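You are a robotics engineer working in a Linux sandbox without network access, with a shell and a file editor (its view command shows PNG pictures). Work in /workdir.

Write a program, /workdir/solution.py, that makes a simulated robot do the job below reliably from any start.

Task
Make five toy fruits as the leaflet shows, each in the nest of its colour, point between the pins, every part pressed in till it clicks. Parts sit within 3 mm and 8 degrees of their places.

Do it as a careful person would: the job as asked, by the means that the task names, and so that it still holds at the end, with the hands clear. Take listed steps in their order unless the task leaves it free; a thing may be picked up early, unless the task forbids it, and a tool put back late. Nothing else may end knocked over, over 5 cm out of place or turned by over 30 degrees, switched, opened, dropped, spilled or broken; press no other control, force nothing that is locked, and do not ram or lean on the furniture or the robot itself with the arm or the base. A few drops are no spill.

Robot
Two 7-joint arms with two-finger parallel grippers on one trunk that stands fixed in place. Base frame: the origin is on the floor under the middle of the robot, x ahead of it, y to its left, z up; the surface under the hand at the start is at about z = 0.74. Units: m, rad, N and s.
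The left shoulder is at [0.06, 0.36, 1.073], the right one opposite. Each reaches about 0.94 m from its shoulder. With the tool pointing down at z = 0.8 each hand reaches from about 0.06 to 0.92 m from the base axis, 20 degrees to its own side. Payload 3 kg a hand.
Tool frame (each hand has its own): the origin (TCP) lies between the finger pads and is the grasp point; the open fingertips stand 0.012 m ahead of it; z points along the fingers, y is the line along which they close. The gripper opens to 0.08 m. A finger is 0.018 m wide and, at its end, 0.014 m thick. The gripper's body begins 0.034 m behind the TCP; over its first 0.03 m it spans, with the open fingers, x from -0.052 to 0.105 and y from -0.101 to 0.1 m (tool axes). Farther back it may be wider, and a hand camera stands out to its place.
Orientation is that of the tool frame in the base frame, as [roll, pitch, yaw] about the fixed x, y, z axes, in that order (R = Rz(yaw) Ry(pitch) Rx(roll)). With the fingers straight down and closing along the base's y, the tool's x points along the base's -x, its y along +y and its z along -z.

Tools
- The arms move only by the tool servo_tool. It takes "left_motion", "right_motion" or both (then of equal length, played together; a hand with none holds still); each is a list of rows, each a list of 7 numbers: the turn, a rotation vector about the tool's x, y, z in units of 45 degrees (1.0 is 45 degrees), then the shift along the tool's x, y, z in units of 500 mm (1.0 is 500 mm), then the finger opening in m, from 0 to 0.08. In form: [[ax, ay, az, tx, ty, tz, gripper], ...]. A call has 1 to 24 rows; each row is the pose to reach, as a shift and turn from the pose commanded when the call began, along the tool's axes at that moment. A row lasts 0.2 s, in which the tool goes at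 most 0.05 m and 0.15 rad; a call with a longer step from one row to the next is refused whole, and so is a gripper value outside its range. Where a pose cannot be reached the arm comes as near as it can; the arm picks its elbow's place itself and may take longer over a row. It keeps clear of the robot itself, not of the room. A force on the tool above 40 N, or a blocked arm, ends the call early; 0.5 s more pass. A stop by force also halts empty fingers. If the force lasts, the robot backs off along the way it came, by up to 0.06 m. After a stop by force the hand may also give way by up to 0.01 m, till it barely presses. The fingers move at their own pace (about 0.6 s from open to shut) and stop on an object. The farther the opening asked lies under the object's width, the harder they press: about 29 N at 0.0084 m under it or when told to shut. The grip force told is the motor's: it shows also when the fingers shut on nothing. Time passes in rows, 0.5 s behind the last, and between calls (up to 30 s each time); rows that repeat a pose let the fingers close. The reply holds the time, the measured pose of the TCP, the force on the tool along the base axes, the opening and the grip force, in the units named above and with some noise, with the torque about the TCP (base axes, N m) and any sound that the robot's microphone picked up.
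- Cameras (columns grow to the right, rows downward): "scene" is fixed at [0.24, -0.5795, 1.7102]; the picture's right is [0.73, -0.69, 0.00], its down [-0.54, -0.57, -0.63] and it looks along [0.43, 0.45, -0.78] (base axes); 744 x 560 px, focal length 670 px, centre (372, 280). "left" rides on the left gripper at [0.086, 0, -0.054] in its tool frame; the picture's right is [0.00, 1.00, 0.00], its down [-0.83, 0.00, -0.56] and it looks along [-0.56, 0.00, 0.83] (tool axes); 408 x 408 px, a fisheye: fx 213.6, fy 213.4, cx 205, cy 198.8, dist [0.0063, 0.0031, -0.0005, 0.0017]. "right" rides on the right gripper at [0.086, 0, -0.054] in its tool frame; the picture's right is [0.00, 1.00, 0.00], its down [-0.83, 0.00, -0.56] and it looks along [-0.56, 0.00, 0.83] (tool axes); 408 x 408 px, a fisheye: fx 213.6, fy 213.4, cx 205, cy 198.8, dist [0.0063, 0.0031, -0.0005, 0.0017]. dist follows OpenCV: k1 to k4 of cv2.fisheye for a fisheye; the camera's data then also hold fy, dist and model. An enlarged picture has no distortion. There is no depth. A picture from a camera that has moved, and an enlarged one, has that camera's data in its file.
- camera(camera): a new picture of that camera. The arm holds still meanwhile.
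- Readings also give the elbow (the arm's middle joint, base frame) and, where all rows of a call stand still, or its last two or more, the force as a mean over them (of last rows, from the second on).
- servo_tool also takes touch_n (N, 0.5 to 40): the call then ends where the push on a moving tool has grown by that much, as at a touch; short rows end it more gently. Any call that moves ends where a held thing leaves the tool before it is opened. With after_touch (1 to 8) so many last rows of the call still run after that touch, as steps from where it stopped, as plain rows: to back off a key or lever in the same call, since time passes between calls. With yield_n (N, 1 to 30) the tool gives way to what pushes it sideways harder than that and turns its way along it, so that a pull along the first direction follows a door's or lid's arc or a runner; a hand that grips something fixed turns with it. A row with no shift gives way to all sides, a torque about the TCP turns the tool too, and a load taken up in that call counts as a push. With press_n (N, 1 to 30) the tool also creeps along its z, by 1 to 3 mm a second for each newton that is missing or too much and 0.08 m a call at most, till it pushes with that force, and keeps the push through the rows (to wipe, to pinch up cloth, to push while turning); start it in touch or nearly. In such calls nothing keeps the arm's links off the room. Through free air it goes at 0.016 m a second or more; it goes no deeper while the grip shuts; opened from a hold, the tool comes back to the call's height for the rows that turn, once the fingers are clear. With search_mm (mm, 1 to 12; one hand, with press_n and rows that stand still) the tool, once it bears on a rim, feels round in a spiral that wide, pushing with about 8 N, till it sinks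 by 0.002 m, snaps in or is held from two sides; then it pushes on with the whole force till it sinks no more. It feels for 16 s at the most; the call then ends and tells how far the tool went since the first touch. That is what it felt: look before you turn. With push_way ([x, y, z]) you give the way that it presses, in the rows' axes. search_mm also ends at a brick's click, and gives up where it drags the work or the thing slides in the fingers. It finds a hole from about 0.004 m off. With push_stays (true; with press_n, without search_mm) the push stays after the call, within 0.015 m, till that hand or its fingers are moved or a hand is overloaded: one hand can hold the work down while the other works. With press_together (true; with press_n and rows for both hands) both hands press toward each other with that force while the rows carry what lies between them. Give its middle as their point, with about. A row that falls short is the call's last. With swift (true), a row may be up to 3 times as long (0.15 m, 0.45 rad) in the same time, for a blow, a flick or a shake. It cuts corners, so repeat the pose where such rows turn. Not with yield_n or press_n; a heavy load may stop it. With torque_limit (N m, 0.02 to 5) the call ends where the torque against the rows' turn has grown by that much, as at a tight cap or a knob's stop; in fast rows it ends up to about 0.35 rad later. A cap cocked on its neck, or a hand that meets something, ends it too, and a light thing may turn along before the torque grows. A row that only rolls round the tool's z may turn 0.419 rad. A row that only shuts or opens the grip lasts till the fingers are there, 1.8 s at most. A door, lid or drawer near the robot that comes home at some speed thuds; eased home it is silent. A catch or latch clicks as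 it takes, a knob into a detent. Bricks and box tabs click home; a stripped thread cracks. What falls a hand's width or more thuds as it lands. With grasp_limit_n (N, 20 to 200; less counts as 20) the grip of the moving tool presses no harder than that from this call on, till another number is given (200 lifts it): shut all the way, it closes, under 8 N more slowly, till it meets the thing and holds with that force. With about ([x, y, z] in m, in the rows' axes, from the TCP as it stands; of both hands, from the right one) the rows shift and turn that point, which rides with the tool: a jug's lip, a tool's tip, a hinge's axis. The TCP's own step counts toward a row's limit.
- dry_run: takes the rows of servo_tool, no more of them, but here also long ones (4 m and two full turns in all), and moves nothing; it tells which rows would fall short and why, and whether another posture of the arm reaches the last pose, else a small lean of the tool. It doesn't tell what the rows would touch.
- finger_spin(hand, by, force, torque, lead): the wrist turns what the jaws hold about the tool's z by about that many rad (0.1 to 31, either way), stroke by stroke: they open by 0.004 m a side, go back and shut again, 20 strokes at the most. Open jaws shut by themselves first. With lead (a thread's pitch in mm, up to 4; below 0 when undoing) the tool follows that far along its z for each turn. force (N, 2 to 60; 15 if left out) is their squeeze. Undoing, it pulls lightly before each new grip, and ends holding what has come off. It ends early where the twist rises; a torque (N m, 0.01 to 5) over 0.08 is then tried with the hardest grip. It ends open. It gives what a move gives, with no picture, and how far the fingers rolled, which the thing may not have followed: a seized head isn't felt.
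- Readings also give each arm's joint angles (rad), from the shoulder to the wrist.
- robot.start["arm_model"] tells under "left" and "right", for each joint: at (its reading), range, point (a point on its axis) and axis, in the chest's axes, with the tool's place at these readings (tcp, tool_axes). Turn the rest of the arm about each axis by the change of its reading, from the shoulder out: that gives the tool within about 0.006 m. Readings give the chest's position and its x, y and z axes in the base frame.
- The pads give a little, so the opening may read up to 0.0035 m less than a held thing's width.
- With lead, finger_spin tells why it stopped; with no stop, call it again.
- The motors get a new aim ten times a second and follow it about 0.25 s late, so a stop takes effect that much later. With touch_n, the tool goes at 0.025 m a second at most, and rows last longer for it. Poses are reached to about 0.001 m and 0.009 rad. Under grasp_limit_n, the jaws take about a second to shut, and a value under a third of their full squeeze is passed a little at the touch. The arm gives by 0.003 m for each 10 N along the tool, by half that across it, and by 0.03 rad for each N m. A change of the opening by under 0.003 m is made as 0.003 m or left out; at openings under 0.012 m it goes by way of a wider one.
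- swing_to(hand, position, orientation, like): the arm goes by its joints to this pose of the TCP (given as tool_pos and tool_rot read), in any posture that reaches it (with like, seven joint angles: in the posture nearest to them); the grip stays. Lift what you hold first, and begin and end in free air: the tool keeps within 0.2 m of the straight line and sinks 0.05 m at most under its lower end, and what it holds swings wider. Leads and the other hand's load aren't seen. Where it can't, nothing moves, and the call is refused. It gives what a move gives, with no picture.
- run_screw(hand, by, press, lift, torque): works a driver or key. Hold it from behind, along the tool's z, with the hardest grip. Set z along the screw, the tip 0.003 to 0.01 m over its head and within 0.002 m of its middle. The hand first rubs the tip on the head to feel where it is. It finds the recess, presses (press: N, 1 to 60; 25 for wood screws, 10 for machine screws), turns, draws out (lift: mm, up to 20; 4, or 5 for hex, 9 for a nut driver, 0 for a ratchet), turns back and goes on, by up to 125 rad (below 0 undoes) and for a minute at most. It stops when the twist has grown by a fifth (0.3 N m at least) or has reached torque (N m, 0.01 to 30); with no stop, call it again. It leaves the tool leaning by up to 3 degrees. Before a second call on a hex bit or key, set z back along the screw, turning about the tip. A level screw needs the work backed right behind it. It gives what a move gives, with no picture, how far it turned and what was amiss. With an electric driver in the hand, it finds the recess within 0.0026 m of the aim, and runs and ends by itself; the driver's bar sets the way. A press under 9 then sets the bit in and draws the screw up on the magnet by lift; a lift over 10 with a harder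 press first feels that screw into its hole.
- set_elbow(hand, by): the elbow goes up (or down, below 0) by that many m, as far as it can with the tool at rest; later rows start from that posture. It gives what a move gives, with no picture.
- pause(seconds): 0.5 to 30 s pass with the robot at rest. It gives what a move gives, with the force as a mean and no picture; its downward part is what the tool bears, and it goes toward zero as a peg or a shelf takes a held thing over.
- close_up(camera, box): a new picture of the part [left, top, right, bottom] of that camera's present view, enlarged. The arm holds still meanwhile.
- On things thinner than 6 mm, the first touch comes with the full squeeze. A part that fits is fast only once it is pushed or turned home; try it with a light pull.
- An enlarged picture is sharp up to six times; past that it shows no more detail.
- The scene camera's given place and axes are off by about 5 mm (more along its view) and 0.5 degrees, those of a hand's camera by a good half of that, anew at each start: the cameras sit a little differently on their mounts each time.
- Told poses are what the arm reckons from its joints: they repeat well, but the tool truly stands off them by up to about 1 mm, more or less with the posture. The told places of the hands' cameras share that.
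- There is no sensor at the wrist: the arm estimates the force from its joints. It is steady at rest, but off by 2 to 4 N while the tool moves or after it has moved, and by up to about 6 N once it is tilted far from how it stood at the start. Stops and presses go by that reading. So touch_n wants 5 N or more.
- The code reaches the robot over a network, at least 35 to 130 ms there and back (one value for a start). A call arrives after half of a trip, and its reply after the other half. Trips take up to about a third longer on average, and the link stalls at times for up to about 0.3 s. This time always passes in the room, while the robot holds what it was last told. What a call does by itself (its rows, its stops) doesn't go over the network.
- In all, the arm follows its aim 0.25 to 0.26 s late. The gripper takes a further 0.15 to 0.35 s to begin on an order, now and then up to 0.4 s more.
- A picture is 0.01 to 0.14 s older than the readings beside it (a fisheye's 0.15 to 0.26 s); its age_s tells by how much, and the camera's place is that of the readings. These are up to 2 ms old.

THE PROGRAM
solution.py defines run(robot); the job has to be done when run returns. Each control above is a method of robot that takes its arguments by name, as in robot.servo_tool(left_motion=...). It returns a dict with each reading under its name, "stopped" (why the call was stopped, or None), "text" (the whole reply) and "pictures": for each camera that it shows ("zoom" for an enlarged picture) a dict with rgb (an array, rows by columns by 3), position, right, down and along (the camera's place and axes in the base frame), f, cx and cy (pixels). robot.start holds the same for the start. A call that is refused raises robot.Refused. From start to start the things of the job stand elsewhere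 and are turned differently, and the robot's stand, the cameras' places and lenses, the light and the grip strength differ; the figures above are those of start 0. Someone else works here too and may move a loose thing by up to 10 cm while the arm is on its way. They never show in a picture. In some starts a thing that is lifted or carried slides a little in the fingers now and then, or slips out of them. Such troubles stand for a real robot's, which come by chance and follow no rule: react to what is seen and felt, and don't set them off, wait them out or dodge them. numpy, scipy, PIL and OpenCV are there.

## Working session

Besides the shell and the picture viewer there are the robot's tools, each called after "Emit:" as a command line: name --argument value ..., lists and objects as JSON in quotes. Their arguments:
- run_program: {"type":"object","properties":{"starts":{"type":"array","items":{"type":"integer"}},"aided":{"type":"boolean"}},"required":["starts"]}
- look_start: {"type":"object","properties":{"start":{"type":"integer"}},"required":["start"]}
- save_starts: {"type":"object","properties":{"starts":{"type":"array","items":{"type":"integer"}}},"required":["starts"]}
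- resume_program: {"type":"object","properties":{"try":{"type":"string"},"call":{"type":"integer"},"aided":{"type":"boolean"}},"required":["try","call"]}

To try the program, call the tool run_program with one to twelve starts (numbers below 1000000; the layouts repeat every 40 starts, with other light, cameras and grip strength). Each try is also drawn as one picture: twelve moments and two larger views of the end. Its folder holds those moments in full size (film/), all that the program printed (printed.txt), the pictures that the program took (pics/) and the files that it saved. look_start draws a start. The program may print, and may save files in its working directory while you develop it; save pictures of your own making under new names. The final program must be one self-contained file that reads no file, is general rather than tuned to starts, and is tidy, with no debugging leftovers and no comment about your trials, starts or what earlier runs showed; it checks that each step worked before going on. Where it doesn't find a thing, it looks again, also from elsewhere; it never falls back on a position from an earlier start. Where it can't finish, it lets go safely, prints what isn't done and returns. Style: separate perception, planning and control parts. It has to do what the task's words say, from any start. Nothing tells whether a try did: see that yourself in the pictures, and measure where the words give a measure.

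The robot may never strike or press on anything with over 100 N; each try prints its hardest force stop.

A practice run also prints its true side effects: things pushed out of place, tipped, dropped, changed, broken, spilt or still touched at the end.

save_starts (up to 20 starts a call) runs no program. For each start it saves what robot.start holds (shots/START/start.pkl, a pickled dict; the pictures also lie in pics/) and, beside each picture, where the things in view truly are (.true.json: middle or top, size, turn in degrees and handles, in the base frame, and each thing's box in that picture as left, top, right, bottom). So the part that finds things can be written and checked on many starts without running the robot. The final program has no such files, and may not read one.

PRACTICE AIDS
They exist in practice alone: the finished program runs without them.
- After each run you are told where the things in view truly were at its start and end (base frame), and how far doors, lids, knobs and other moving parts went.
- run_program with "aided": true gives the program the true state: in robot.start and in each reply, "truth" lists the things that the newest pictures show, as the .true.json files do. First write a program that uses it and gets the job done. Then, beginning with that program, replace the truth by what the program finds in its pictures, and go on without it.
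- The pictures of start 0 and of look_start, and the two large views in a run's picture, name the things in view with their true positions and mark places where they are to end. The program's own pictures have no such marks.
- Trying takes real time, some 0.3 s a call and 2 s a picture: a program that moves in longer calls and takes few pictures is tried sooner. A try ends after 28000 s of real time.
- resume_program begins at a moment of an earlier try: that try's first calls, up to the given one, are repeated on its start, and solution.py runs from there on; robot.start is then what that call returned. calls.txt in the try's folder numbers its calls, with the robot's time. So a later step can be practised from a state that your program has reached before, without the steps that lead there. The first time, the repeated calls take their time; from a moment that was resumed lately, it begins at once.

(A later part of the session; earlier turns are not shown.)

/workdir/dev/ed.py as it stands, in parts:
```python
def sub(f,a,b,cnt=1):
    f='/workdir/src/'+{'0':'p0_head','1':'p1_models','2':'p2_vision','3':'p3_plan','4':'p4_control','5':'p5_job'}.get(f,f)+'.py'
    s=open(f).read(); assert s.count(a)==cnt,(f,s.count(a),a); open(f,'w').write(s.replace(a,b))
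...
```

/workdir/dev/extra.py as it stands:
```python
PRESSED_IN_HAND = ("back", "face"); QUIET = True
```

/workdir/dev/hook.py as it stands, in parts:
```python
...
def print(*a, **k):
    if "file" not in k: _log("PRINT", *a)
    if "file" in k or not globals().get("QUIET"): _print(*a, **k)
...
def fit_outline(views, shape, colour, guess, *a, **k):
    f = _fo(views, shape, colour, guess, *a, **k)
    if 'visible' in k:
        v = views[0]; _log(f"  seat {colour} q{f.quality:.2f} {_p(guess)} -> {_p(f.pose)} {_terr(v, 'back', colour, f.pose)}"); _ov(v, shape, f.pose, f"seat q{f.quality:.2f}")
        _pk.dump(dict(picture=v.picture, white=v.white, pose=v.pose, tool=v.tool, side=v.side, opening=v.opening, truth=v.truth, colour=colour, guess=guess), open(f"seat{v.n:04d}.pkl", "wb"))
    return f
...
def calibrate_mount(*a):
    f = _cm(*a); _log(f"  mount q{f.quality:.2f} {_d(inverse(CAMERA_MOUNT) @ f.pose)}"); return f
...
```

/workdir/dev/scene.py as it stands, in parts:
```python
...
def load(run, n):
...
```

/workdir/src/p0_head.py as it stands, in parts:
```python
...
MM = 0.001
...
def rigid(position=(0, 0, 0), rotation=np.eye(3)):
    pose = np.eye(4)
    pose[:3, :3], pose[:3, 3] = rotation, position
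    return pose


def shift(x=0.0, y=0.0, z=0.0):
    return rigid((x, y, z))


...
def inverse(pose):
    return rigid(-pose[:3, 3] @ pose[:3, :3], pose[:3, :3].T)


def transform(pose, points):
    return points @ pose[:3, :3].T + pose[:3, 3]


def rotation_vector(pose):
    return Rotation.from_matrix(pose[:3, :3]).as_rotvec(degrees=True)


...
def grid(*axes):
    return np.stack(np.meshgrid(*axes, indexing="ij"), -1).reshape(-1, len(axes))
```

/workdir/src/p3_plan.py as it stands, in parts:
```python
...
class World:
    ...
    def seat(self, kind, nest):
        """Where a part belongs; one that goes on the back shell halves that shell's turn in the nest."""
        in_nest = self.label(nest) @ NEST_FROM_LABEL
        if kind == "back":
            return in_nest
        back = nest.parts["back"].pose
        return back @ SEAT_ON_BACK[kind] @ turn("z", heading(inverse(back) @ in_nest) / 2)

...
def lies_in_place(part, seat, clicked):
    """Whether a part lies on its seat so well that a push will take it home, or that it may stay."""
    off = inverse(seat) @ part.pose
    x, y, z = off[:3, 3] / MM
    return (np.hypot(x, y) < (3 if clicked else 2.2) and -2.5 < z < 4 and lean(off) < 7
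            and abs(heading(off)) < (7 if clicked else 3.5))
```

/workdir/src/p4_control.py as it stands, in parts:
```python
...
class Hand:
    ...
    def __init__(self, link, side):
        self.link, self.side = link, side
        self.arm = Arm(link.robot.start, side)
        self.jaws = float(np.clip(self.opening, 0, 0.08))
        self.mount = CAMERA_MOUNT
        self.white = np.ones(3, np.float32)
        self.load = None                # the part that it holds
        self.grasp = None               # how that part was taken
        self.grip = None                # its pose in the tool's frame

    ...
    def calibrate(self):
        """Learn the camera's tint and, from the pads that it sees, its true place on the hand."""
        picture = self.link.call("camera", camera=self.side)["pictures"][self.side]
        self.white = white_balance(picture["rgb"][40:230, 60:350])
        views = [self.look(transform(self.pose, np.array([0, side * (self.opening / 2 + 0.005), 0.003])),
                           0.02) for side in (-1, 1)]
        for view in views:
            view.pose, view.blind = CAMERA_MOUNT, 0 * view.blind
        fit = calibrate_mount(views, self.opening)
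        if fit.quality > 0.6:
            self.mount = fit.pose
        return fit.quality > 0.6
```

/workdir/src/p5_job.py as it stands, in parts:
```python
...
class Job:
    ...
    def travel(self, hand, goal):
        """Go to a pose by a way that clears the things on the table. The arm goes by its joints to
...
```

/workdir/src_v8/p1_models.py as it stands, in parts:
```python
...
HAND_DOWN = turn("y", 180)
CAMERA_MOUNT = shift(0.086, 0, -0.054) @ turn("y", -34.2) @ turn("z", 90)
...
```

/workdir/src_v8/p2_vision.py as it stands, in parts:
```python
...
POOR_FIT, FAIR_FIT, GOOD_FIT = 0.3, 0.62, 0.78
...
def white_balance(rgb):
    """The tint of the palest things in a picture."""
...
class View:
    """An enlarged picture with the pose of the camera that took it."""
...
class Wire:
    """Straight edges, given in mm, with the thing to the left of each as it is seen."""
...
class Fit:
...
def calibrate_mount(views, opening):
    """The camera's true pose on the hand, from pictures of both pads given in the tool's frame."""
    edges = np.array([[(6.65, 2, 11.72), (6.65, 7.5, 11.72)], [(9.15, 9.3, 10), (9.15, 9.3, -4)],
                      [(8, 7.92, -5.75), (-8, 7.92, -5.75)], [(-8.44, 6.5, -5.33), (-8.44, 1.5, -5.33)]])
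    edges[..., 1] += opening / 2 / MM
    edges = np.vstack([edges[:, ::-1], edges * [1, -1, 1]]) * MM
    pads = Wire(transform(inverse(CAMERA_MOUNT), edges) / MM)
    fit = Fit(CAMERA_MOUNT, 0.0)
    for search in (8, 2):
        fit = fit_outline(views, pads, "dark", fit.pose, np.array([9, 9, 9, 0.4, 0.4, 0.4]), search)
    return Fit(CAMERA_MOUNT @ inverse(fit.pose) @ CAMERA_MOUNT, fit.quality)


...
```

```bash
cd /workdir; cat src/p5*.py
```

```text
# ---------------------------------------------------------------------------------------
# The job: perception, planning and control put together
# ---------------------------------------------------------------------------------------

PATIENCE = 16       # moves spent on a step before it is put off, and again before it is given up
# Places from which the table is searched, group by group.
VANTAGES = [[(0.58, -0.3, 1.0), (0.58, 0.15, 1.0)]]
VANTAGES += [[(x, y, 0.94)] for x in (0.68, 0.48) for y in (-0.1, -0.42, 0.25)]
PRESS_FORCES = (16, 23, 30)
PRESSED_IN_HAND = ("back",)
# Where on a lying part the fingertips press, and how far apart they stand for it.
FINGERTIP_PRESS = {"back": (shift(z=0.8 * MM), 0.018), "sprig": (shift(4.4 * MM, 0, 3.3 * MM), 0.0),
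                   "face": (shift(z=16.8 * MM), 0.0)}


class Job:
    """Makes one move at a time, and looks again before the next."""

    def __init__(self, robot):
        self.link = Link(robot)
        self.hands = {side: Hand(self.link, side) for side in ("left", "right")}
        self.arms = {side: hand.arm for side, hand in self.hands.items()}
        self.world = World()
        self.active = None

    @property
    def new_joints(self):
        """How many more joints were heard to close than are on record; below 0 after one has popped."""
        return self.link.clicks - self.world.joints()

    # Moving about

    def travel(self, hand, goal):
        """Go to a pose by a way that clears the things on the table. The arm goes by its joints to
        lie level or point down again, and where it cannot follow the way."""
        if lies_level(goal) != lies_level(hand.pose):
            station = shift(0.5, 0.45 * hand.arm.shoulder[1], 1.0) @ HAND_DOWN
            if lies_level(goal):
                self.travel(hand, station)
            hand.swing(rigid(station[:3, 3], goal[:3, :3]) if lies_level(goal) else station)
        obstacles = self.world.obstacles([each.load for each in self.hands.values()])
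        try:
            hand.move(*route(hand.arm, hand.pose, goal, hand.opening, obstacles))
        except OutOfReach:
            hand.swing(rigid((min(goal[0, 3], 0.55), goal[1, 3], 1.0), goal[:3, :3]))
            hand.move(*route(hand.arm, hand.pose, goal, hand.opening, obstacles))

    def park(self, hand):
        home = shift(0.42, 1.25 * hand.arm.shoulder[1], 1.0) @ HAND_DOWN
        if distance(hand.pose, home) > 0.03:
            self.travel(hand, home)
        if hand.twisted:
            hand.swing()

    def take_hand(self, side):
        """Give one hand the table, with the other out of its way."""
        for hand in self.hands.values():
            if hand.side != side or (hand.twisted and hand.load is None):
                self.park(hand)
        self.active = side
        return self.hands[side]

    def nearest_hand(self, tool):
        """The hand that takes a pose with ease, the one at work if it can."""
        return self.take_hand(max(self.arms, key=lambda side: min(self.arms[side].reserve(tool), 0.02)
                                  + 0.01 * (side == self.active)))

    # Finding things

    def scan(self, place):
        """Pictures of the table round a place, from above it."""
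        hand = self.take_hand("left" if place[1] > 0 else "right")
        hand.set_jaws(0.08)
        self.travel(hand, shift(*place) @ HAND_DOWN)
        camera = (hand.pose @ hand.mount)[:3, 3]
        tiles = camera + grid([0.12, 0.75], [-0.58, 0, 0.58], [-1]) * (camera[2] - PART_Z)
        return hand, [hand.look(tile, 0.45 * np.linalg.norm(tile - camera)) for tile in tiles]

    def calibrate_cameras(self):
        for hand in self.hands.values():
            hand.set_jaws(0.08)
            self.park(hand)
        for side, hand in self.hands.items():
            for x in (0.42, 0.34, 0.5):
                self.travel(hand, shift(x, 0.7 * hand.arm.shoulder[1], 0.92) @ HAND_DOWN)
                if hand.calibrate():
                    break
            else:
                raise Trouble(f"the {side} camera does not show the finger pads")

    def locate_leaflet(self):
        hand = self.take_hand("right")
        target = np.array([0.92, -0.1, TABLE_Z + 0.08])
        views = []
        for y in (0.02, -0.26):
            yaw = np.degrees(np.arctan2(target[1] - y, 0.42))
            self.travel(hand, shift(0.52, y, 1.02) @ turn("z", yaw) @ turn("y", -28) @ HAND_DOWN)
            views.append(hand.look(target, 0.4))
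        fit = find_leaflet(views)
        if fit.quality > 0.15:
            self.world.leaflet = fit.pose

    def locate_jig(self):
        for place in itertools.chain(*VANTAGES):
            guess = rough_jig(self.scan(place)[1])
            above = shift(*np.clip(guess[:2, 3], -0.45, 0.68), 0.95) @ HAND_DOWN
            hand = self.nearest_hand(above)
            self.travel(hand, above)
            view = hand.look(guess[:3, 3], 0.19)
            fit = fit_jig(view, guess, 6)
            colours = label_colours(view, fit.pose)
            if fit.quality > FAIR_FIT and len(set(colours)) == len(colours):
                self.world.jig = fit.pose
                self.world.nests = [Nest(*pair, {}) for pair in zip(colours, LABEL_OFFSETS)]
                return
        raise Trouble("the jig was not found")

    def glimpse(self, place, sightings, patches):
        """Scan from a place; add the parts that lie level to sightings, other colour to patches."""
        world = self.world
        hand, views = self.scan(place)
        for colour, seen in sightings.items():
            seated = [part for part in world.parts if part.seated]
            hidden = world.lookalikes(colour, seated, 4 * MM)
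            tried = []
            for spot in (spot for view in views for spot in coloured_spots(view.without(hidden), colour)):
                known = tried + [fit.pose[:3, 3] for _, fit in seen]
                if not on_table(spot) or any(np.linalg.norm(spot - other) < 0.022 for other in known):
                    continue
                tried.append(spot)
                kind, fit = identify(hand.look(spot, 0.045).without(hidden), colour, spot)
                if fit.quality < GOOD_FIT or not on_table(fit.pose[:3, 3]):
                    patches[colour].append((fit.quality, spot))
                elif all(distance(fit.pose, other.pose) > 0.012 for _, other in seen):
                    seen.append((kind, fit))

    def survey(self, needed):
        """Find the loose parts anew, from more and more places until the needed ones are there."""
        world = self.world
        sightings = {colour: [] for colour in COLOURS if world.loose(colour)}
        inspected = []
        for places in VANTAGES:
            patches = {colour: [] for colour in sightings}
            for place in places:
                self.glimpse(place, sightings, patches)
            for colour, seen in sightings.items():
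                world.assign(colour, seen)
            for part in needed:
                if part.missing and self.search(part, patches[part.colour], inspected):
                    sightings[part.colour].append((part.kind, Fit(part.pose, 1.0)))
            if not any(part.missing for part in needed):
                return
        # A part that shows clearly nowhere is half hidden, as a sprig is that stands in a shell.
        for part, _, fit in sorted(inspected, key=lambda entry: -entry[2].quality):
            if part.missing and fit.quality >= POOR_FIT:
                part.pose, part.missing, part.hidden = fit.pose, False, True

    def search(self, part, patches, inspected):
        """Inspect the likeliest patches, and the place where a part was lost, until it is found."""
        spots = [spot for _, spot in sorted(patches, key=lambda entry: -entry[0])[:3]]
        spots += [] if part.pose is None else [np.r_[part.pose[:2, 3], PART_Z]]
        for spot in spots:
            known = [place for other, place, _ in inspected if other is part]
            known += [other.pose[:3, 3] for other in self.world.loose(part.colour) if not other.missing]
            if all(np.linalg.norm(spot - place) > 0.02 for place in known):
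                inspected.append((part, spot, self.inspect(part, spot)))
                if not part.missing:
                    return True
        return False

    def look_at(self, hand, part, point, radius):
        """A picture for measuring a part, blind to other things of its colour."""
        hidden = self.world.lookalikes(part.colour, self.world.placed([part]), 1.5 * MM)
        return hand.look(point, radius).without(hidden)

    def inspect(self, part, spot):
        """Measure a part that may lie in any way near a spot, looking from several sides."""
        obstacles = self.world.obstacles()
        looks = {side: plan_looks(arm, spot, obstacles) for side, arm in self.arms.items()}
        hand = self.take_hand(max(looks, key=lambda side: looks[side][0] + 0.1 * (side == self.active)))
        hand.set_jaws(0.08)
        views = []
        for tool in looks[hand.side][1]:
            self.travel(hand, tool)
            views.append(self.look_at(hand, part, spot, 0.05))
        fit = find_tumbled(views, part.kind, part.colour, spot) if views else Fit(None, 0.0)
        if part.kind == "face" and fit.quality > 0 and self.world.on_its_back(part, fit.pose, 3 * MM):
            fit = find_level(views, part.kind, part.colour, fit.pose[:3, 3])
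        part.hidden = fit.quality >= POOR_FIT and not part.missing and agree(fit.pose, part.pose)
        part.missing, part.stray = not (part.hidden or fit.quality >= FAIR_FIT), False
        if not part.missing:
            part.seen_at(fit.pose)
        return fit

    def confirm(self, hand, part):
        """Measure a loose part anew from close by; it is a stray unless it lies much as expected."""
        view = self.look_at(hand, part, part.pose[:3, 3], 0.038)
        fit = find_part([view], part.kind, part.colour, around(part.pose, [0], [-20, 20]), 0.02,
                        spread=(4, 4, 4, 2, 2, 10))
        if part.kind == "face" and lean(fit.pose) < 20 and self.world.on_its_back(part, fit.pose, 10 * MM):
            fit.pose = align_groove(view, fit.pose)
        clear = fit.quality >= (FAIR_FIT if agree(fit.pose, part.pose) else GOOD_FIT)
        if clear:
            part.seen_at(fit.pose)
        part.stray, part.hidden = not (clear or part.hidden), False
        return not part.stray

    def measure_seat(self, hand, kind, nest, tool):
        """Measure a seat from close by with the hand that is to use it, turned as it will be."""
        world = self.world
        if kind == "back":
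            label = world.label(nest)[:3, 3]
            self.travel(hand, look_pose(tool, label + [0, 0, 0.01]))
            fit = fit_jig(hand.look(label, 0.07), world.jig, 2)
            if fit.quality > 0.45:
                world.jig = fit.pose
        else:
            back = nest.parts["back"]
            self.travel(hand, look_pose(tool, back.pose[:3, 3]))
            fit = fit_nested_back(hand.look(back.pose[:3, 3], 0.032), back.colour, back.pose)
            if fit.quality > 0.5:
                back.pose = fit.pose
        return world.seat(kind, nest)

    def check_grip(self, hand):
        """Measure how the held part sits in the fingers; only a small slide will do."""
        part, guess = hand.load, hand.pose @ hand.grip
        fit = find_held(self.look_at(hand, part, guess[:3, 3], 0.03), part.kind, part.colour, guess)
        slide = max(distance(fit.pose, guess) / (2 * MM), angle(fit.pose, guess) / 4)
        if slide > 3 or fit.quality < (FAIR_FIT if slide < 1 else GOOD_FIT):
            raise Trouble(f"the {part} has shifted in the fingers")
        hand.grip = inverse(hand.pose) @ fit.pose

    # Handling parts

    def approach(self, hand, part, tool):
        """Look at a part from behind the pose that is to take it; return whether it lies as planned."""
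        planned = part.pose
        hand.set_jaws(0.06)
        self.travel(hand, look_pose(tool, planned[:3, 3]))
        seen = self.confirm(hand, part)
        return seen and distance(part.pose, planned) < 0.01 and angle(part.pose, planned) < 12

    def pick(self, hand, part, grasp):
        """Grip and lift a part that the hand has approached."""
        world = self.world
        for other in world.placed([part]):
            if not other.seated and distance(other.pose, part.pose) < 0.075:
                self.confirm(hand, other)
        tool = grasp.tool(part.pose, world.floor(part.pose[:3, 3]) - 2 * MM)
        hand.set_jaws(best_opening(tool, grasp.hold.width, world.obstacles([part]))[0])
        hand.move(tool @ shift(z=-0.028), exact=True)
        hand.feel_toward(tool)
        if (inverse(hand.pose) @ grasp.tool(part.pose))[2, 3] + grasp.hold.depth > FINGERTIP + 2.5 * MM:
            raise Trouble(f"the fingers met something beside the {part}")
        part.at_home = part.pressed = False
        hand.take(part, part.pose, grasp)
        hand.rise(0.035)
        part.failed.clear()
        part.shoves.clear()

    def push(self, part):
        """Shove a part that lies awkwardly aside; return whether there was room to try."""
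        stroke = plan_push(self.world, self.arms, part)
        if stroke is None:
            return False
        side, start, slide = stroke
        hand, before = self.take_hand(side), part.pose
        part.shoves.append(unit(slide))
        part.stray, part.at_home = True, False
        hand.set_jaws(0.0)
        self.travel(hand, shift(z=0.04) @ start)
        hand.move(shift(z=0.02) @ start, exact=True)
        hand.feel_toward(shift(z=-2 * MM) @ start)
        if distance(hand.pose, start) < 2.5 * MM:
            hand.move(shift(z=0.6 * MM) @ hand.pose)
            hand.feel_toward(rigid(slide) @ hand.pose, force=9)
            part.pose = rigid(0.8 * distance(hand.pose, start) * unit(slide)) @ before
            hand.move(rigid(-3 * MM * unit(slide)) @ hand.pose)
        hand.rise(0.04)
        self.inspect(part, part.pose[:3, 3])
        if distance(part.pose, before) > 8 * MM:
            part.failed.clear()
            part.shoves.clear()
        return True

    def stand_back(self, hand, part, pose):
        """Leave a part that was let go at pose, and measure how it has come to lie."""
        part.pose = pose
        hand.move(look_pose(hand.pose, pose[:3, 3]))
        hand.set_jaws(0.06)
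        self.confirm(hand, part)

    def set_down(self, hand, goal=None):
        """Lay the held part on the table, by touch."""
        self.take_hand(hand.side)
        if goal is None:
            goal = plan_rest(self.world, hand.arm, hand.load, hand.grip)
        tool = goal @ inverse(hand.grip)
        self.travel(hand, shift(z=0.03) @ tool)
        hand.feel_toward(shift(z=-3 * MM) @ tool, force=6)
        self.stand_back(hand, hand.release(), goal)

    def hand_over(self, giver, wedged=False):
        """Pass the held part to the other hand, which is returned. A leaf that is wedged in a pad
        is twisted out of it."""
        part = giver.load
        taking, meeting = plan_handover(self.world, self.arms, part, giver.grasp)
        taker = self.hands[taking.side]
        taker.set_jaws(0.07)
        self.travel(giver, meeting @ inverse(giver.grip))
        self.travel(taker, taking.tool(meeting) @ shift(z=-0.07))
        pose = giver.pose @ giver.grip
        fit = find_held(self.look_at(taker, part, pose[:3, 3], 0.035), part.kind, part.colour, pose)
        pose = fit.pose if fit.quality >= FAIR_FIT else pose
        taker.set_jaws(taking.hold.width + 0.012)
        taker.move(taking.tool(pose) @ shift(z=-0.028), exact=True)
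        if taker.feel_toward(taking.tool(pose)):
            raise Trouble(f"the hands touched while passing the {part}")
        taker.take(part, pose, taking)
        giver.release(gap=0.08)
        if wedged:
            pivot = giver.pose @ shift(z=giver.grasp.hold.depth)
            wrung = pivot @ turn("y", 20 if giver.grasp.flipped else -20) @ inverse(pivot) @ giver.pose
            giver.feel_toward(wrung, force=20)
        if giver.back_off(0.025):
            taker.release(gap=0.08)
            part.stray = True
            raise Trouble(f"the {part} sticks to the {giver.side} hand")
        giver.move(giver.pose @ shift(z=-0.06))
        return taker

    def place(self, hand, nest):
        """Lay the held part on its seat. A back shell would spin as it is let go, so it is pressed first."""
        part = hand.load
        seat = self.measure_seat(hand, part.kind, nest, self.world.seat(part.kind, nest) @ inverse(hand.grip))
        self.check_grip(hand)
        tool, clicks = seat @ inverse(hand.grip), self.link.clicks
        hand.move(shift(z=0.03) @ tool)
        if hand.feel_toward(shift(z=6 * MM) @ tool, force=8):
            raise Trouble(f"the {part} met something above its seat")
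        for height in (6 * MM, 1 * MM):
            hand.move(shift(z=height) @ tool, exact=True)
        if part.kind in PRESSED_IN_HAND and self.link.clicks <= clicks:
            hand.push_down(PRESS_FORCES[:1])
        self.stand_back(hand, hand.release(), seat)
        if self.link.clicks > clicks and not part.stray and self.ready(part, nest):
            self.note_fitted(part, nest)

    def note_fitted(self, part, nest):
        nest.add(part, self.world.seat(part.kind, nest))
        self.link.clicks = self.world.joints()

    def ready(self, part, nest):
        """Whether a part only wants pressing."""
        return not part.pressed and lies_in_place(part, self.world.seat(part.kind, nest), self.new_joints != 0)

    def press_home(self, part, nest):
        """Press a part that lies on its seat with the fingertips, if a last look finds it in place."""
        seat = self.world.seat(part.kind, nest)
        hand = self.nearest_hand(seat @ HAND_DOWN)
        if not (self.approach(hand, part, seat @ HAND_DOWN) and self.ready(part, nest)):
            return
        touch, opening = FINGERTIP_PRESS[part.kind]
        tool = rigid((part.pose @ touch)[:3, 3], seat[:3, :3]) @ HAND_DOWN @ shift(z=-FINGERTIP)
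        hand.set_jaws(opening)
        self.travel(hand, shift(z=0.03) @ tool)
        hand.move(shift(z=4 * MM) @ tool, exact=True)
        part.pressed = part.stray = True
        hand.push_down(PRESS_FORCES)
        if self.new_joints > 0:
            self.note_fitted(part, nest)
        hand.rise(0.035)

    def transfer(self, part, nest):
        """Take a part one move nearer to its seat."""
        for other in self.world.intruders(part, self.world.seat(part.kind, nest)):
            if not self.push(other):
                raise Trouble(f"the {other} lies in the way of the {part}")
            return
        plan = plan_transfer(self.world, self.arms, part, nest, self.active)
        if (plan is None or wants_room(part, plan, self.world.seat(part.kind, nest))) and self.push(part):
            return
        if plan is None:
            part.stray = True
            raise Trouble(f"neither hand can take the {part}")
        hand = self.take_hand(plan.grasp.side)
        part.failed.append(plan.grasp)
        as_planned = self.approach(hand, part, plan.grasp.tool(part.pose))
        if not as_planned or (self.new_joints > 0 and self.ready(part, nest)):
            part.failed.pop()
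            return
        self.pick(hand, part, plan.grasp)
        if self.new_joints < 0:
            raise Trouble(f"a joint popped as the {part} was lifted")
        if plan.target == "seat":
            self.place(hand, nest)
        elif plan.target == "table":
            self.set_down(hand, plan.goal)
        else:
            self.set_down(self.hand_over(hand))

    def clear_hands(self):
        """After trouble: draw the hands back, and lay down or give up what they hold."""
        self.link.call("pause", seconds=1.5)
        for hand in sorted(self.hands.values(), key=lambda hand: hand.load is not None):
            part = hand.load
            if part is not None and hand.opening < EMPTY_GRIP:
                part.pose, part.missing, hand.load = hand.pose @ hand.grip, True, None
            if hand.load is not None and self.new_joints > 0:
                self.stand_back(hand, hand.release(), hand.pose @ hand.grip)
            at_work = hand.pose[2, 3] < TRAVEL_Z - 0.02 or lies_level(hand.pose)
            if hand.load is None and at_work and hand.back_off(0.04):
                self.let_go()
                raise Trouble(f"the {hand.side} hand is caught")
            if hand.twisted:
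                hand.swing()
            if hand.load is not None:
                self.set_down(hand)

    def let_go(self):
        """The last resort: open every hand that holds something."""
        for hand in self.hands.values():
            if hand.load is not None:
                hand.load.missing = True
                hand.release(gap=0.03)

    def recover(self):
        for _ in range(3):
            try:
                return self.clear_hands()
            except Trouble as trouble:
                print(f"While recovering: {trouble}")
        self.let_go()

    # Working through the leaflet

    def locate(self, part):
        """Look for a part if its place is in doubt; return whether it is known."""
        for hand in self.hands.values():
            if part.kind == "sprig" and (part.stray or part.missing) and hand.feels_something():
                hand.load = part
                taker = self.hand_over(self.take_hand(hand.side), wedged=hand.grasp.hold is not FORK_HOLD)
                self.set_down(self.hand_over(taker) if taker.grasp.pitch else taker)
        for _ in range(3):
            if part.stray and not part.missing:
                self.inspect(part, part.pose[:3, 3])
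            if part.missing:
                self.survey([part])
            if part.missing or not part.stray:
                break
        return not part.missing

    def advance(self, kind, nest):
        """Make the next move toward getting a part clicked home; return whether it was found."""
        part = self.world.part_for(kind, nest)
        if not self.locate(part):
            print(f"The {kind} of the {nest.colour} fruit was not found.")
            return False
        if self.ready(part, nest):
            self.press_home(part, nest)
        else:
            self.transfer(part, nest)
        return True

    def review(self):
        """After a joint was heard to pop, go over the topmost parts until the loose one is found."""
        for nest in self.world.nests:
            if nest.parts and self.new_joints < 0:
                part = nest.remove_top()
                self.press_home(part, nest)
                if part.pressed:
                    nest.add(part, self.world.seat(part.kind, nest))
        self.link.clicks = max(self.link.clicks, self.world.joints())

    def work(self):
        """Find everything, then take the leaflet's steps until all are done or given up."""
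        world = self.world
        self.calibrate_cameras()
        self.locate_leaflet()
        self.locate_jig()
        self.survey(world.parts)
        world.note_layout()
        moves = Counter()
        while True:
            try:
                self.review()
                steps = [step for step in world.steps() if moves[step] < 2 * PATIENCE]
                if not steps:
                    return
                step = min(steps, key=lambda step: moves[step] >= PATIENCE)
                moves[step] += 1
                if not self.advance(*step):
                    moves[step] += PATIENCE
            except Trouble as trouble:
                print(f"Trouble: {trouble}")
                self.recover()

    def finish(self):
        undone = [f"{nest.colour} {kind}" for nest in self.world.nests for kind in KINDS
                  if kind not in nest.parts]
        if self.world.nests:
            print("Not done: " + ", ".join(undone) if undone else "All five fruits are made.")
        for hand in self.hands.values():
            self.park(hand)


def run(robot):
    job = Job(robot)
    for stage in (job.work, job.finish):
        try:
            stage()
        except Exception as error:
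            print(f"Not done: {error}")
            job.recover()
```

```bash
cd /workdir; python3 -c "
from PIL import Image
fs=['005_left','006_zoom','007_zoom','010_right','011_zoom','012_zoom','014_right','015_zoom','016_zoom']
m=Image.new('RGB',(408*3,408*3))
for i,f in enumerate(fs):
    im=Image.open('runs/082_start160/pics/%s.png'%f); print(f,im.size)
    m.paste(im.resize((408,408)),((i%3)*408,(i//3)*408))
m.save('/tmp/m.png')
"; cat runs/082_start160/pics/011_zoom.json
```

```text
005_left (408, 408)
006_zoom (408, 408)
007_zoom (408, 408)
010_right (408, 408)
011_zoom (408, 408)
012_zoom (408, 408)
014_right (408, 408)
015_zoom (408, 408)
016_zoom (408, 408)
{"position": [0.332, -0.2521, 0.9743], "right": [0.0015, 1.0, -0.0015], "down": [0.8272, -0.0004, 0.5618], "along": [0.5618, -0.0021, -0.8272], "f": 786.7, "cx": 605.4, "cy": -148.1, "age_s": 0.196}
```

View /tmp/m.png

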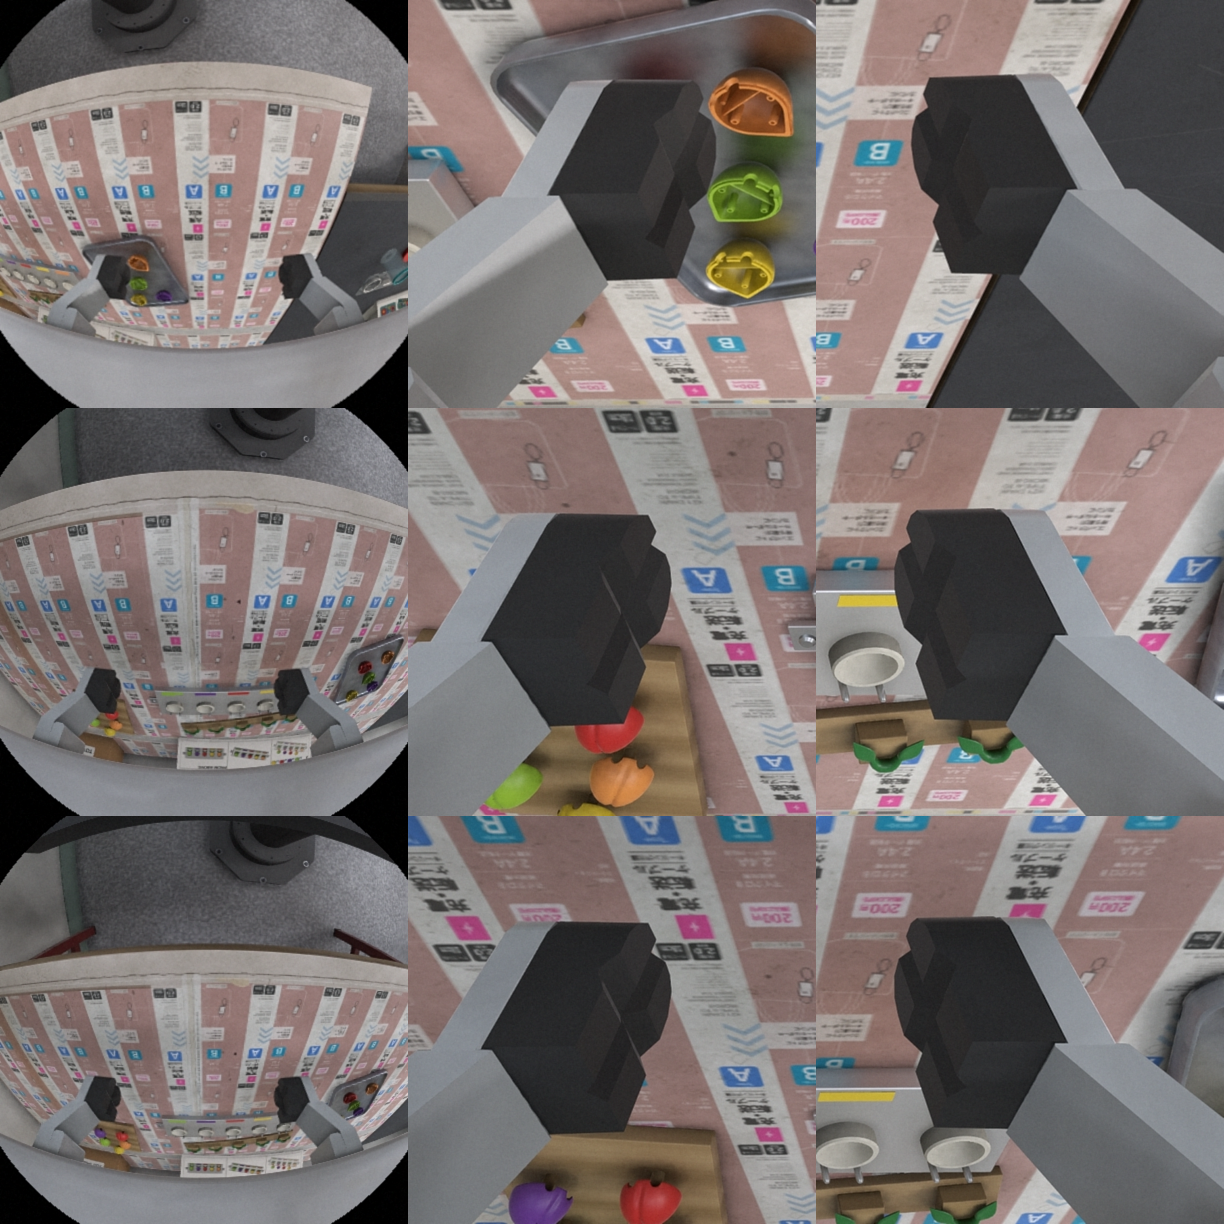

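```bash
cd /workdir; cat dev/lib.py | head -60; cat dev/cal.py; ls shots | head -50; ls runs | wc -l
```

```text
import glob,pickle,sys,time
for _f in sorted(glob.glob('/workdir/src/p[0-4]*.py')): exec(compile(open(_f).read(),_f,'exec'))
np.set_printoptions(precision=2,suppress=True,linewidth=170)
def loadview(f,mount=np.zeros(6),white=np.ones(3,np.float32)):
    d=pickle.load(open(f,'rb')); h=d['hand']; st=d['state']; tool=rigid(st[h+'_tool_pos'],Rotation.from_euler('xyz',st[h+'_tool_rot']).as_matrix())
    v=View(d,tool@CAMERA_MOUNT@twist(mount),white); v.tool=tool; v.hand=h; v.opening=st[h+'_opening']; v.rgb=d['rgb']; return v
def truepose(t):
    k='back' if 'back' in t['name'] else 'face' if 'face' in t['name'] else 'sprig'; T=rigid(t['centre'])@turn('z',t['yaw']+90); c=t['name'].split()[0].replace('dark','leaf')
    if k=='sprig': return k,c,T@shift(0.0006)@turn('y',-6)
    T=T@shift(-0.0036); T[2,3]=0.7597 if k=='back' else 0.7593; return k,c,T
def draw(v,shape,pose,text='',col=(255,255,255),im=None):
    if im is None: im=np.clip(v.image*1.2,0,255).astype(np.uint8)
    if pose is not None:
        for a in v.project(transform(pose,shape.outline(v,pose)[0]))[::2]: cv2.circle(im,tuple(np.rint(np.clip(a,-999,999)).astype(int).tolist()),1,col,-1)
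    cv2.putText(im,text,(2,14),0,0.5,(0,255,255),1); return im
def sheet(ims,cols=6,out='/tmp/m.png',scale=0.75):
    ims=[cv2.resize(i,(int(408*scale),)*2,interpolation=cv2.INTER_AREA) for i in ims]; ims+=[ims[0]*0]*(-len(ims)%cols)
    cv2.imwrite(out,np.vstack([np.hstack(ims[k:k+cols]) for k in range(0,len(ims),cols)])[...,::-1])
import numpy as np, pickle, cv2, glob
from scipy.spatial.transform import Rotation as Rot
from scipy.optimize import least_squares
np.set_printoptions(precision=4, suppress=True, linewidth=160)
class View:
    def __init__(s,pic,mount=np.zeros(6)):
        s.pic=pic; s.rgb=pic['rgb']; s.f=pic['f']; s.c=np.array([pic['cx'],pic['cy']])
        A=np.array([pic['right'],pic['down'],pic['along']]).T
        u,_,vt=np.linalg.svd(A); s.A0=u@vt; s.p0=np.array(pic['position']); s.set(mount)
    def set(s,m):
        s.p=s.p0+s.A0@m[:3]; s.A=s.A0@Rot.from_rotvec(m[3:6]).as_matrix(); return s
    def proj(s,P):
        v=(P-s.p)@s.A; return v[...,:2]/v[...,2:]*s.f+s.c-0.5
    def ray(s,u):
        u=(np.asarray(u,float)+0.5-s.c)/s.f
        return np.concatenate([u,np.ones(u.shape[:-1]+(1,))],-1)@s.A.T
    def plane(s,u,z):
        d=s.ray(u); return s.p+d*((z-s.p[2])/d[...,2:])
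    def rect(s,c,z,half,res):
        g=np.arange(-half,half,res); X,Y=np.meshgrid(g,g,indexing='ij')
        P=np.stack([c[0]-X,c[1]-Y,np.full_like(X,z)],-1); u=s.proj(P).astype(np.float32)
        return cv2.remap(s.rgb,u[...,0],u[...,1],cv2.INTER_CUBIC),P
def calibrate(V,c,z=0.74,verbose=True):
    m=np.zeros(7); m[6]=z
    for it in range(3):
        R=[v.set(m).rect(c,m[6],0.06,0.0003) for v in V]
        G=[cv2.cvtColor(r[0],cv2.COLOR_RGB2GRAY) for r in R]; P=R[0][1]
        val=[cv2.erode((g>45).astype(np.uint8)|cv2.morphologyEx((g>45).astype(np.uint8),cv2.MORPH_CLOSE,np.ones((3,3))),np.ones((3,3))) for g in G]
        pts=cv2.goodFeaturesToTrack(G[0],80,0.03,18,blockSize=9).reshape(-1,2).astype(int)
        obs=[]; W=18; S=40 if it==0 else 8
        for k,(px,py) in enumerate(pts):
            if min(px,py)<W+S or max(px,py)>=400-W-S: continue
            T=G[0][py-W:py+W+1,px-W:px+W+1]
            for j in range(1,len(V)):
                sc=cv2.matchTemplate(G[j][py-W-S:py+W+S+1,px-W-S:px+W+S+1],T,cv2.TM_CCOEFF_NORMED)
                iy,ix=np.unravel_index(sc.argmax(),sc.shape)
                if sc.max()<0.85 or min(ix,iy)==0 or max(ix,iy)==2*S: continue
                dx=0.5*(sc[iy,ix-1]-sc[iy,ix+1])/(sc[iy,ix-1]-2*sc[iy,ix]+sc[iy,ix+1]); dy=0.5*(sc[iy-1,ix]-sc[iy+1,ix])/(sc[iy-1,ix]-2*sc[iy,ix]+sc[iy+1,ix])
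                Q=P[py,px]-np.array([iy-S+dy,ix-S+dx,0])*0.0003
                obs.append((j,*V[0].proj(P[py,px]),*V[j].proj(Q)))
        obs=np.array(obs)
        def res(m):
            out=[]
            for j in range(1,len(V)):
                o=obs[obs[:,0]==j]
                out.append((V[0].set(m).plane(o[:,1:3],m[6])-V[j].set(m).plane(o[:,3:5],m[6]))[:,:2]*0.13/(V[0].p[2]-m[6]))
            return np.r_[np.vstack(out).ravel()*1e3/0.1*0.1,m[:3]/0.003,m[3:6]/0.005,(m[6]-0.74)/0.001]
        r=least_squares(res,m,loss='soft_l1',x_scale=0.001); m=r.x
        e=r.fun[:-7].reshape(-1,2)
        if verbose:
            print(len(obs),m[:3]*1e3,np.degrees(m[3:6]),m[6],'med',np.median(np.abs(e)))
    if verbose:
        o=np.sort(obs[:,0])
        for j in range(1,len(V)): print(j,(o==j).sum(),np.median(e[o==j],0))
    return m

CA=np.array([[0,1,0],[-0.8271,0,-0.562],[-0.562,0,0.8271]]).T
def viatool(d):
    s=d['state']; h=d['hand']; R=Rot.from_euler('xyz',s[h+'_tool_rot']).as_matrix(); d=dict(d)
    d['position']=np.array(s[h+'_tool_pos'])+R@[0.086,0,-0.054]; d['right'],d['down'],d['along']=(R@CA).T
    return d
M7=np.r_[np.array([-1.03,0.505,4.85])*1e-3,np.radians([0.13,0.278,-0.256])]
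def load(f,m=M7): return View(viatool(pickle.load(open(f,'rb'))),m)
def objrect(v,c,yaw,z,half=0.027,res=0.0001,grid=True):
    # picture of plane z in object frame: up = +u (point direction), left = +v
    g=np.arange(-half,half,res); U,W=np.meshgrid(-g,-g,indexing='ij'); a=np.radians(yaw)
    P=np.stack([c[0]+U*np.cos(a)-W*np.sin(a),c[1]+U*np.sin(a)+W*np.cos(a),np.full_like(U,z)],-1); u=v.proj(P).astype(np.float32)
    im=cv2.remap(v.rgb,u[...,0],u[...,1],cv2.INTER_CUBIC); im=np.clip(im*1.5,0,255).astype(np.uint8)
    if grid:
        for t in np.arange(-0.05,0.051,0.005):
            k=int(round((half-t)/res))
            if 0<=k<len(g):
                col=(255,255,255) if abs(t)<1e-6 else (0,255,255)
                im[k,::4]=col; im[::4,k]=col
    return im
0
1
10
11
12
13
14
15
16
17
18
19
2
3
4
5
6
7
8
9
217
```

```bash
cd /workdir; cat > dev/cal2.py <<'EOF'
exec(open('/workdir/dev/lib.py').read())
import json,os,re
from PIL import Image
def cases():
    out=[]
    for d in sorted(glob.glob('/workdir/runs/*_start*')):
        if int(os.path.basename(d)[:3])<45: continue
        for f in sorted(glob.glob(d+'/pics/0[0-2]*_[lr]*.png')):
            n=int(os.path.basename(f)[:3])
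            z=[d+'/pics/%03d_zoom'%(n+k) for k in (1,2)]
            if n==0 or not all(os.path.exists(x+'.png') for x in z): continue
            js=[json.load(open(x+'.json')) for x in z]
            if not(js[0]['cx']>400 and js[1]['cx']<0): continue
            out.append((f,z))
    return out
def views(case):
    f,z=case
    white=white_balance(np.array(Image.open(f).convert('RGB'))[40:230,60:350])
    vs=[]
    for x in z:
        j=json.load(open(x+'.json')); j['rgb']=np.array(Image.open(x+'.png').convert('RGB'))
        vs.append(View(j,CAMERA_MOUNT,white))
    return vs
def six(p):
    d=inverse(CAMERA_MOUNT)@p; return np.r_[d[:3,3]/MM,rotation_vector(d)]
if __name__=='__main__':
    C=cases(); print(len(C))
    R=[]
    for c in C:
        f=calibrate_mount(views(c),0.08); R.append(np.r_[f.quality,six(f.pose)])
    R=np.array(R); pickle.dump((C,R),open('/workdir/dev/cal2.pk','wb'))
    print(np.percentile(R[:,0],[0,1,2,5,25,50]))
    print(R[R[:,0]>0.8,1:].std(0),np.abs(R[R[:,0]>0.8,1:]).max(0))
    for c,r in zip(C,R):
        if r[0]<0.88: print(c[0][14:],r)
EOF
python3 dev/cal2.py; nproc
```

```text
253
[0.36 0.43 0.71 0.92 0.97 1.  ]
[1.74 1.82 3.34 0.07 0.12 0.17] [5.42 4.81 8.28 0.21 0.43 0.46]
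048_start52/pics/007_left.png [ 0.71  1.3  -0.59  7.17  0.09 -1.12 -1.95]
066_start127/pics/005_left.png [ 0.86 -0.38 -2.55  2.09  0.09  0.07 -0.16]
067_start139/pics/010_right.png [ 0.86  0.21 -1.85  1.99  0.05  0.02  0.11]
067_start160/pics/010_right.png [ 0.36 -3.1  -5.42 -7.64 -0.04 -0.07  0.29]
067_start160/pics/014_right.png [ 0.62  4.28 -1.87  4.43  0.02  0.28  0.78]
075_start286/pics/010_right.png [ 0.88  1.45 -2.17 -0.4   0.15 -0.1   0.01]
082_start160/pics/010_right.png [ 0.4  -3.19 -5.39 -7.63 -0.03 -0.03  0.29]
082_start160/pics/014_right.png [ 0.44  1.02 -5.02 -1.33 -0.02  0.48  1.35]
082_start160/pics/018_right.png [ 0.42 -2.9  -6.48 -8.66  0.12 -0.31 -0.67]
082_start166/pics/010_right.png [ 0.88  0.44 -1.62 -0.34  0.03 -0.05  0.11]
2
```

```bash
cd /workdir; cat > dev/cal3.py <<'EOF'
__name__='x'
exec(open('/workdir/dev/cal2.py').read())
C,R=pickle.load(open('/workdir/dev/cal2.pk','rb'))
def pads_wire(opening):
    edges = np.array([[(6.65, 2, 11.72), (6.65, 7.5, 11.72)], [(9.15, 9.3, 10), (9.15, 9.3, -4)],
                      [(8, 7.92, -5.75), (-8, 7.92, -5.75)], [(-8.44, 6.5, -5.33), (-8.44, 1.5, -5.33)]])
    edges[..., 1] += opening / 2 / MM
    edges = np.vstack([edges[:, ::-1], edges * [1, -1, 1]]) * MM
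    return Wire(transform(inverse(CAMERA_MOUNT), edges) / MM)
pads=pads_wire(0.08)
SP=np.array([9, 9, 9, 0.4, 0.4, 0.4])
for c,r in zip(C,R):
    if r[0]>0.8: continue
    vs=views(c); print(c[0][14:])
    t=time.time(); res=[]
    for off in grid([-5,0,5],[-5,0,5],[-8,0,8]):
        fit=fit_outline(vs,pads,'dark',CAMERA_MOUNT@rigid(off*MM),SP,5)
        res.append((fit.quality,off,six(CAMERA_MOUNT@inverse(fit.pose)@CAMERA_MOUNT)))
    res.sort(key=lambda e:-e[0]); print(' t',time.time()-t,[round(e[0],2) for e in res])
    for e in res[:3]: print('  ',round(e[0],2),e[1],e[2])
EOF
python3 dev/cal3.py
```

```text
048_start52/pics/007_left.png
 t 0.6178426742553711 [np.float64(1.0), np.float64(1.0), np.float64(1.0), np.float64(1.0), np.float64(1.0), np.float64(1.0), np.float64(1.0), np.float64(0.4), np.float64(0.36), np.float64(0.35), np.float64(0.35), np.float64(0.34), np.float64(0.33), np.float64(0.32), np.float64(0.32), np.float64(0.32), np.float64(0.32), np.float64(0.31), np.float64(0.31), np.float64(0.31), np.float64(0.31), np.float64(0.29), np.float64(0.29), np.float64(0.28), np.float64(0.24), np.float64(0.22), np.float64(0.19)]
   1.0 [-5 -5 -8] [ 1.22 -1.65  8.54  0.08 -0.   -0.2 ]
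   1.0 [-5  0 -8] [ 1.22 -1.67  8.55  0.07  0.   -0.2 ]
   1.0 [-5  5 -8] [ 1.22 -1.69  8.56  0.05  0.   -0.2 ]
067_start160/pics/010_right.png
 t 0.582374095916748 [np.float64(1.0), np.float64(1.0), np.float64(1.0), np.float64(1.0), np.float64(1.0), np.float64(1.0), np.float64(1.0), np.float64(1.0), np.float64(1.0), np.float64(1.0), np.float64(0.4), np.float64(0.38), np.float64(0.38), np.float64(0.36), np.float64(0.36), np.float64(0.35), np.float64(0.32), np.float64(0.32), np.float64(0.32), np.float64(0.31), np.float64(0.31), np.float64(0.28), np.float64(0.22), np.float64(0.22), np.float64(0.2), np.float64(0.15), np.float64(0.14)]
   1.0 [-5 -5 -8] [ 4.21 -1.62  4.35 -0.02  0.11  0.32]
   1.0 [-5 -5  0] [ 4.21 -1.6   4.34 -0.01  0.12  0.32]
   1.0 [-5  0 -8] [ 4.21 -1.64  4.36 -0.03  0.11  0.32]
067_start160/pics/014_right.png
 t 0.6178932189941406 [np.float64(1.0), np.float64(1.0), np.float64(1.0), np.float64(1.0), np.float64(1.0), np.float64(1.0), np.float64(1.0), np.float64(1.0), np.float64(1.0), np.float64(1.0), np.float64(1.0), np.float64(0.61), np.float64(0.46), np.float64(0.42), np.float64(0.38), np.float64(0.38), np.float64(0.38), np.float64(0.36), np.float64(0.36), np.float64(0.36), np.float64(0.35), np.float64(0.35), np.float64(0.33), np.float64(0.24), np.float64(0.22), np.float64(0.19), np.float64(0.17)]
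   1.0 [-5 -5 -8] [ 4.15 -1.63  4.34 -0.02  0.14  0.3 ]
   1.0 [-5 -5  0] [ 4.15 -1.62  4.33 -0.01  0.14  0.3 ]
   1.0 [-5  0 -8] [ 4.15 -1.65  4.35 -0.04  0.14  0.3 ]
082_start160/pics/010_right.png
 t 0.6612973213195801 [np.float64(1.0), np.float64(1.0), np.float64(1.0), np.float64(1.0), np.float64(1.0), np.float64(1.0), np.float64(1.0), np.float64(1.0), np.float64(1.0), np.float64(1.0), np.float64(0.43), np.float64(0.39), np.float64(0.39), np.float64(0.39), np.float64(0.39), np.float64(0.35), np.float64(0.33), np.float64(0.33), np.float64(0.31), np.float64(0.26), np.float64(0.25), np.float64(0.2), np.float64(0.19), np.float64(0.17), np.float64(0.15), np.float64(0.12), np.float64(0.12)]
   1.0 [-5 -5 -8] [ 4.22 -1.62  4.35 -0.02  0.11  0.32]
   1.0 [-5 -5  0] [ 4.22 -1.6   4.34 -0.01  0.11  0.32]
   1.0 [-5  0 -8] [ 4.22 -1.64  4.36 -0.03  0.11  0.32]
082_start160/pics/014_right.png
 t 0.6903238296508789 [np.float64(1.0), np.float64(1.0), np.float64(1.0), np.float64(1.0), np.float64(1.0), np.float64(1.0), np.float64(1.0), np.float64(1.0), np.float64(1.0), np.float64(1.0), np.float64(1.0), np.float64(0.5), np.float64(0.46), np.float64(0.46), np.float64(0.44), np.float64(0.43), np.float64(0.43), np.float64(0.42), np.float64(0.41), np.float64(0.39), np.float64(0.38), np.float64(0.38), np.float64(0.35), np.float64(0.33), np.float64(0.33), np.float64(0.19), np.float64(0.19)]
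   1.0 [-5 -5 -8] [ 4.15 -1.64  4.34 -0.02  0.14  0.3 ]
   1.0 [-5 -5  0] [ 4.15 -1.62  4.33 -0.02  0.14  0.3 ]
   1.0 [-5  0 -8] [ 4.16 -1.66  4.35 -0.04  0.14  0.3 ]
082_start160/pics/018_right.png
 t 0.6788027286529541 [np.float64(1.0), np.float64(1.0), np.float64(1.0), np.float64(1.0), np.float64(1.0), np.float64(1.0), np.float64(1.0), np.float64(1.0), np.float64(1.0), np.float64(1.0), np.float64(1.0), np.float64(0.42), np.float64(0.42), np.float64(0.42), np.float64(0.42), np.float64(0.42), np.float64(0.42), np.float64(0.36), np.float64(0.36), np.float64(0.36), np.float64(0.32), np.float64(0.26), np.float64(0.25), np.float64(0.24), np.float64(0.24), np.float64(0.24), np.float64(0.1)]
   1.0 [-5 -5 -8] [ 4.2  -1.61  4.34 -0.02  0.12  0.32]
   1.0 [-5 -5  0] [ 4.2  -1.6   4.34 -0.01  0.12  0.32]
   1.0 [-5  0 -8] [ 4.2  -1.63  4.35 -0.03  0.12  0.32]
```

```bash
cd /workdir; cp -r src src_v9; cat dev/ed.py; cat > dev/e18.py <<'EOF'
from ed import *
sub('2','''    fit = Fit(CAMERA_MOUNT, 0.0)
    for search in (8, 2):
        fit = fit_outline(views, pads, "dark", fit.pose, np.array([9, 9, 9, 0.4, 0.4, 0.4]), search)
''','''    spread = np.array([9, 9, 9, 0.4, 0.4, 0.4])
    fits = [fit_outline(views, pads, "dark", CAMERA_MOUNT @ rigid(offset * MM), spread, 5)
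            for offset in grid([-5, 0, 5], [-5, 0, 5], [-8, 0, 8])]
    fit = fit_outline(views, pads, "dark", max(fits, key=lambda f: f.quality).pose, spread, 2)
''')
sub('4','''        self.mount = CAMERA_MOUNT
''','''        self.mount, self.mount_quality = CAMERA_MOUNT, 0.0
''')
sub('4','''        if fit.quality > 0.6:
            self.mount = fit.pose
        return fit.quality > 0.6
''','''        if fit.quality > self.mount_quality:
            self.mount, self.mount_quality = fit.pose, fit.quality
''')
sub('5','''                self.travel(hand, shift(x, 0.7 * hand.arm.shoulder[1], 0.92) @ HAND_DOWN)
                if hand.calibrate():
                    break
            else:
''','''                if hand.mount_quality < GOOD_FIT:
                    self.travel(hand, shift(x, 0.7 * hand.arm.shoulder[1], 0.92) @ HAND_DOWN)
                    hand.calibrate()
            if hand.mount_quality < 0.5:
''')
sub('5','''PRESSED_IN_HAND = ("back",)
''','')
sub('5','''if part.kind in PRESSED_IN_HAND and self''','''if part.kind != "sprig" and self''')
sub('5','''        """Lay the held part on its seat. A back shell would spin as it is let go, so it is pressed first."""''','''        """Lay the held part on its seat. A shell may spin as it is let go, so it is pressed in first."""''')
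sub('5','''        return not part.pressed and lies_in_place(part, self.world.seat(part.kind, nest), self.new_joints != 0)
''','''        seat = self.world.seat(part.kind, nest)
        return not part.pressed and lies_in_place(part, seat, self.new_joints != 0)
''')
EOF
cd dev && python3 e18.py && cd .. && rm dev/extra.py && cp dev/cal2.pk dev/cal2_old.pk && timeout 550 python3 dev/cal2.py; python3 - <<'EOF'
import pickle,numpy as np
a=pickle.load(open('/workdir/dev/cal2_old.pk','rb'))[1]; b=pickle.load(open('/workdir/dev/cal2.pk','rb'))[1]
ok=a[:,0]>0.8
print(np.abs(a-b)[ok].max(0).round(2), (a-b)[ok].std(0).round(3))
EOF
```

```text
def sub(f,a,b,cnt=1):
    f='/workdir/src/'+{'0':'p0_head','1':'p1_models','2':'p2_vision','3':'p3_plan','4':'p4_control','5':'p5_job'}.get(f,f)+'.py'
    s=open(f).read(); assert s.count(a)==cnt,(f,s.count(a),a); open(f,'w').write(s.replace(a,b))
def cut(f,a,b,new):
    f='/workdir/src/'+{'0':'p0_head','1':'p1_models','2':'p2_vision','3':'p3_plan','4':'p4_control','5':'p5_job'}.get(f,f)+'.py'
    s=open(f).read(); assert s.count(a)==1,(f,s.count(a),a); i=s.index(a); j=s.index(b,i+1) if b else len(s); open(f,'w').write(s[:i]+new+s[j:])
253
[0.86 0.88 0.92 0.93 0.97 1.  ]
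[1.81 1.81 3.4  0.07 0.12 0.17] [5.43 4.81 8.51 0.22 0.44 0.47]
067_start139/pics/010_right.png [ 0.86  0.23 -1.85  1.99  0.06  0.01  0.12]
075_start286/pics/010_right.png [ 0.88  1.69 -2.25 -0.36  0.1  -0.21  0.05]
082_start166/pics/010_right.png [ 0.88  0.7  -1.62 -0.34  0.04 -0.16  0.15]
[0.03 0.26 0.08 0.04 0.05 0.11 0.04] [0.002 0.025 0.013 0.006 0.008 0.011 0.004]
```

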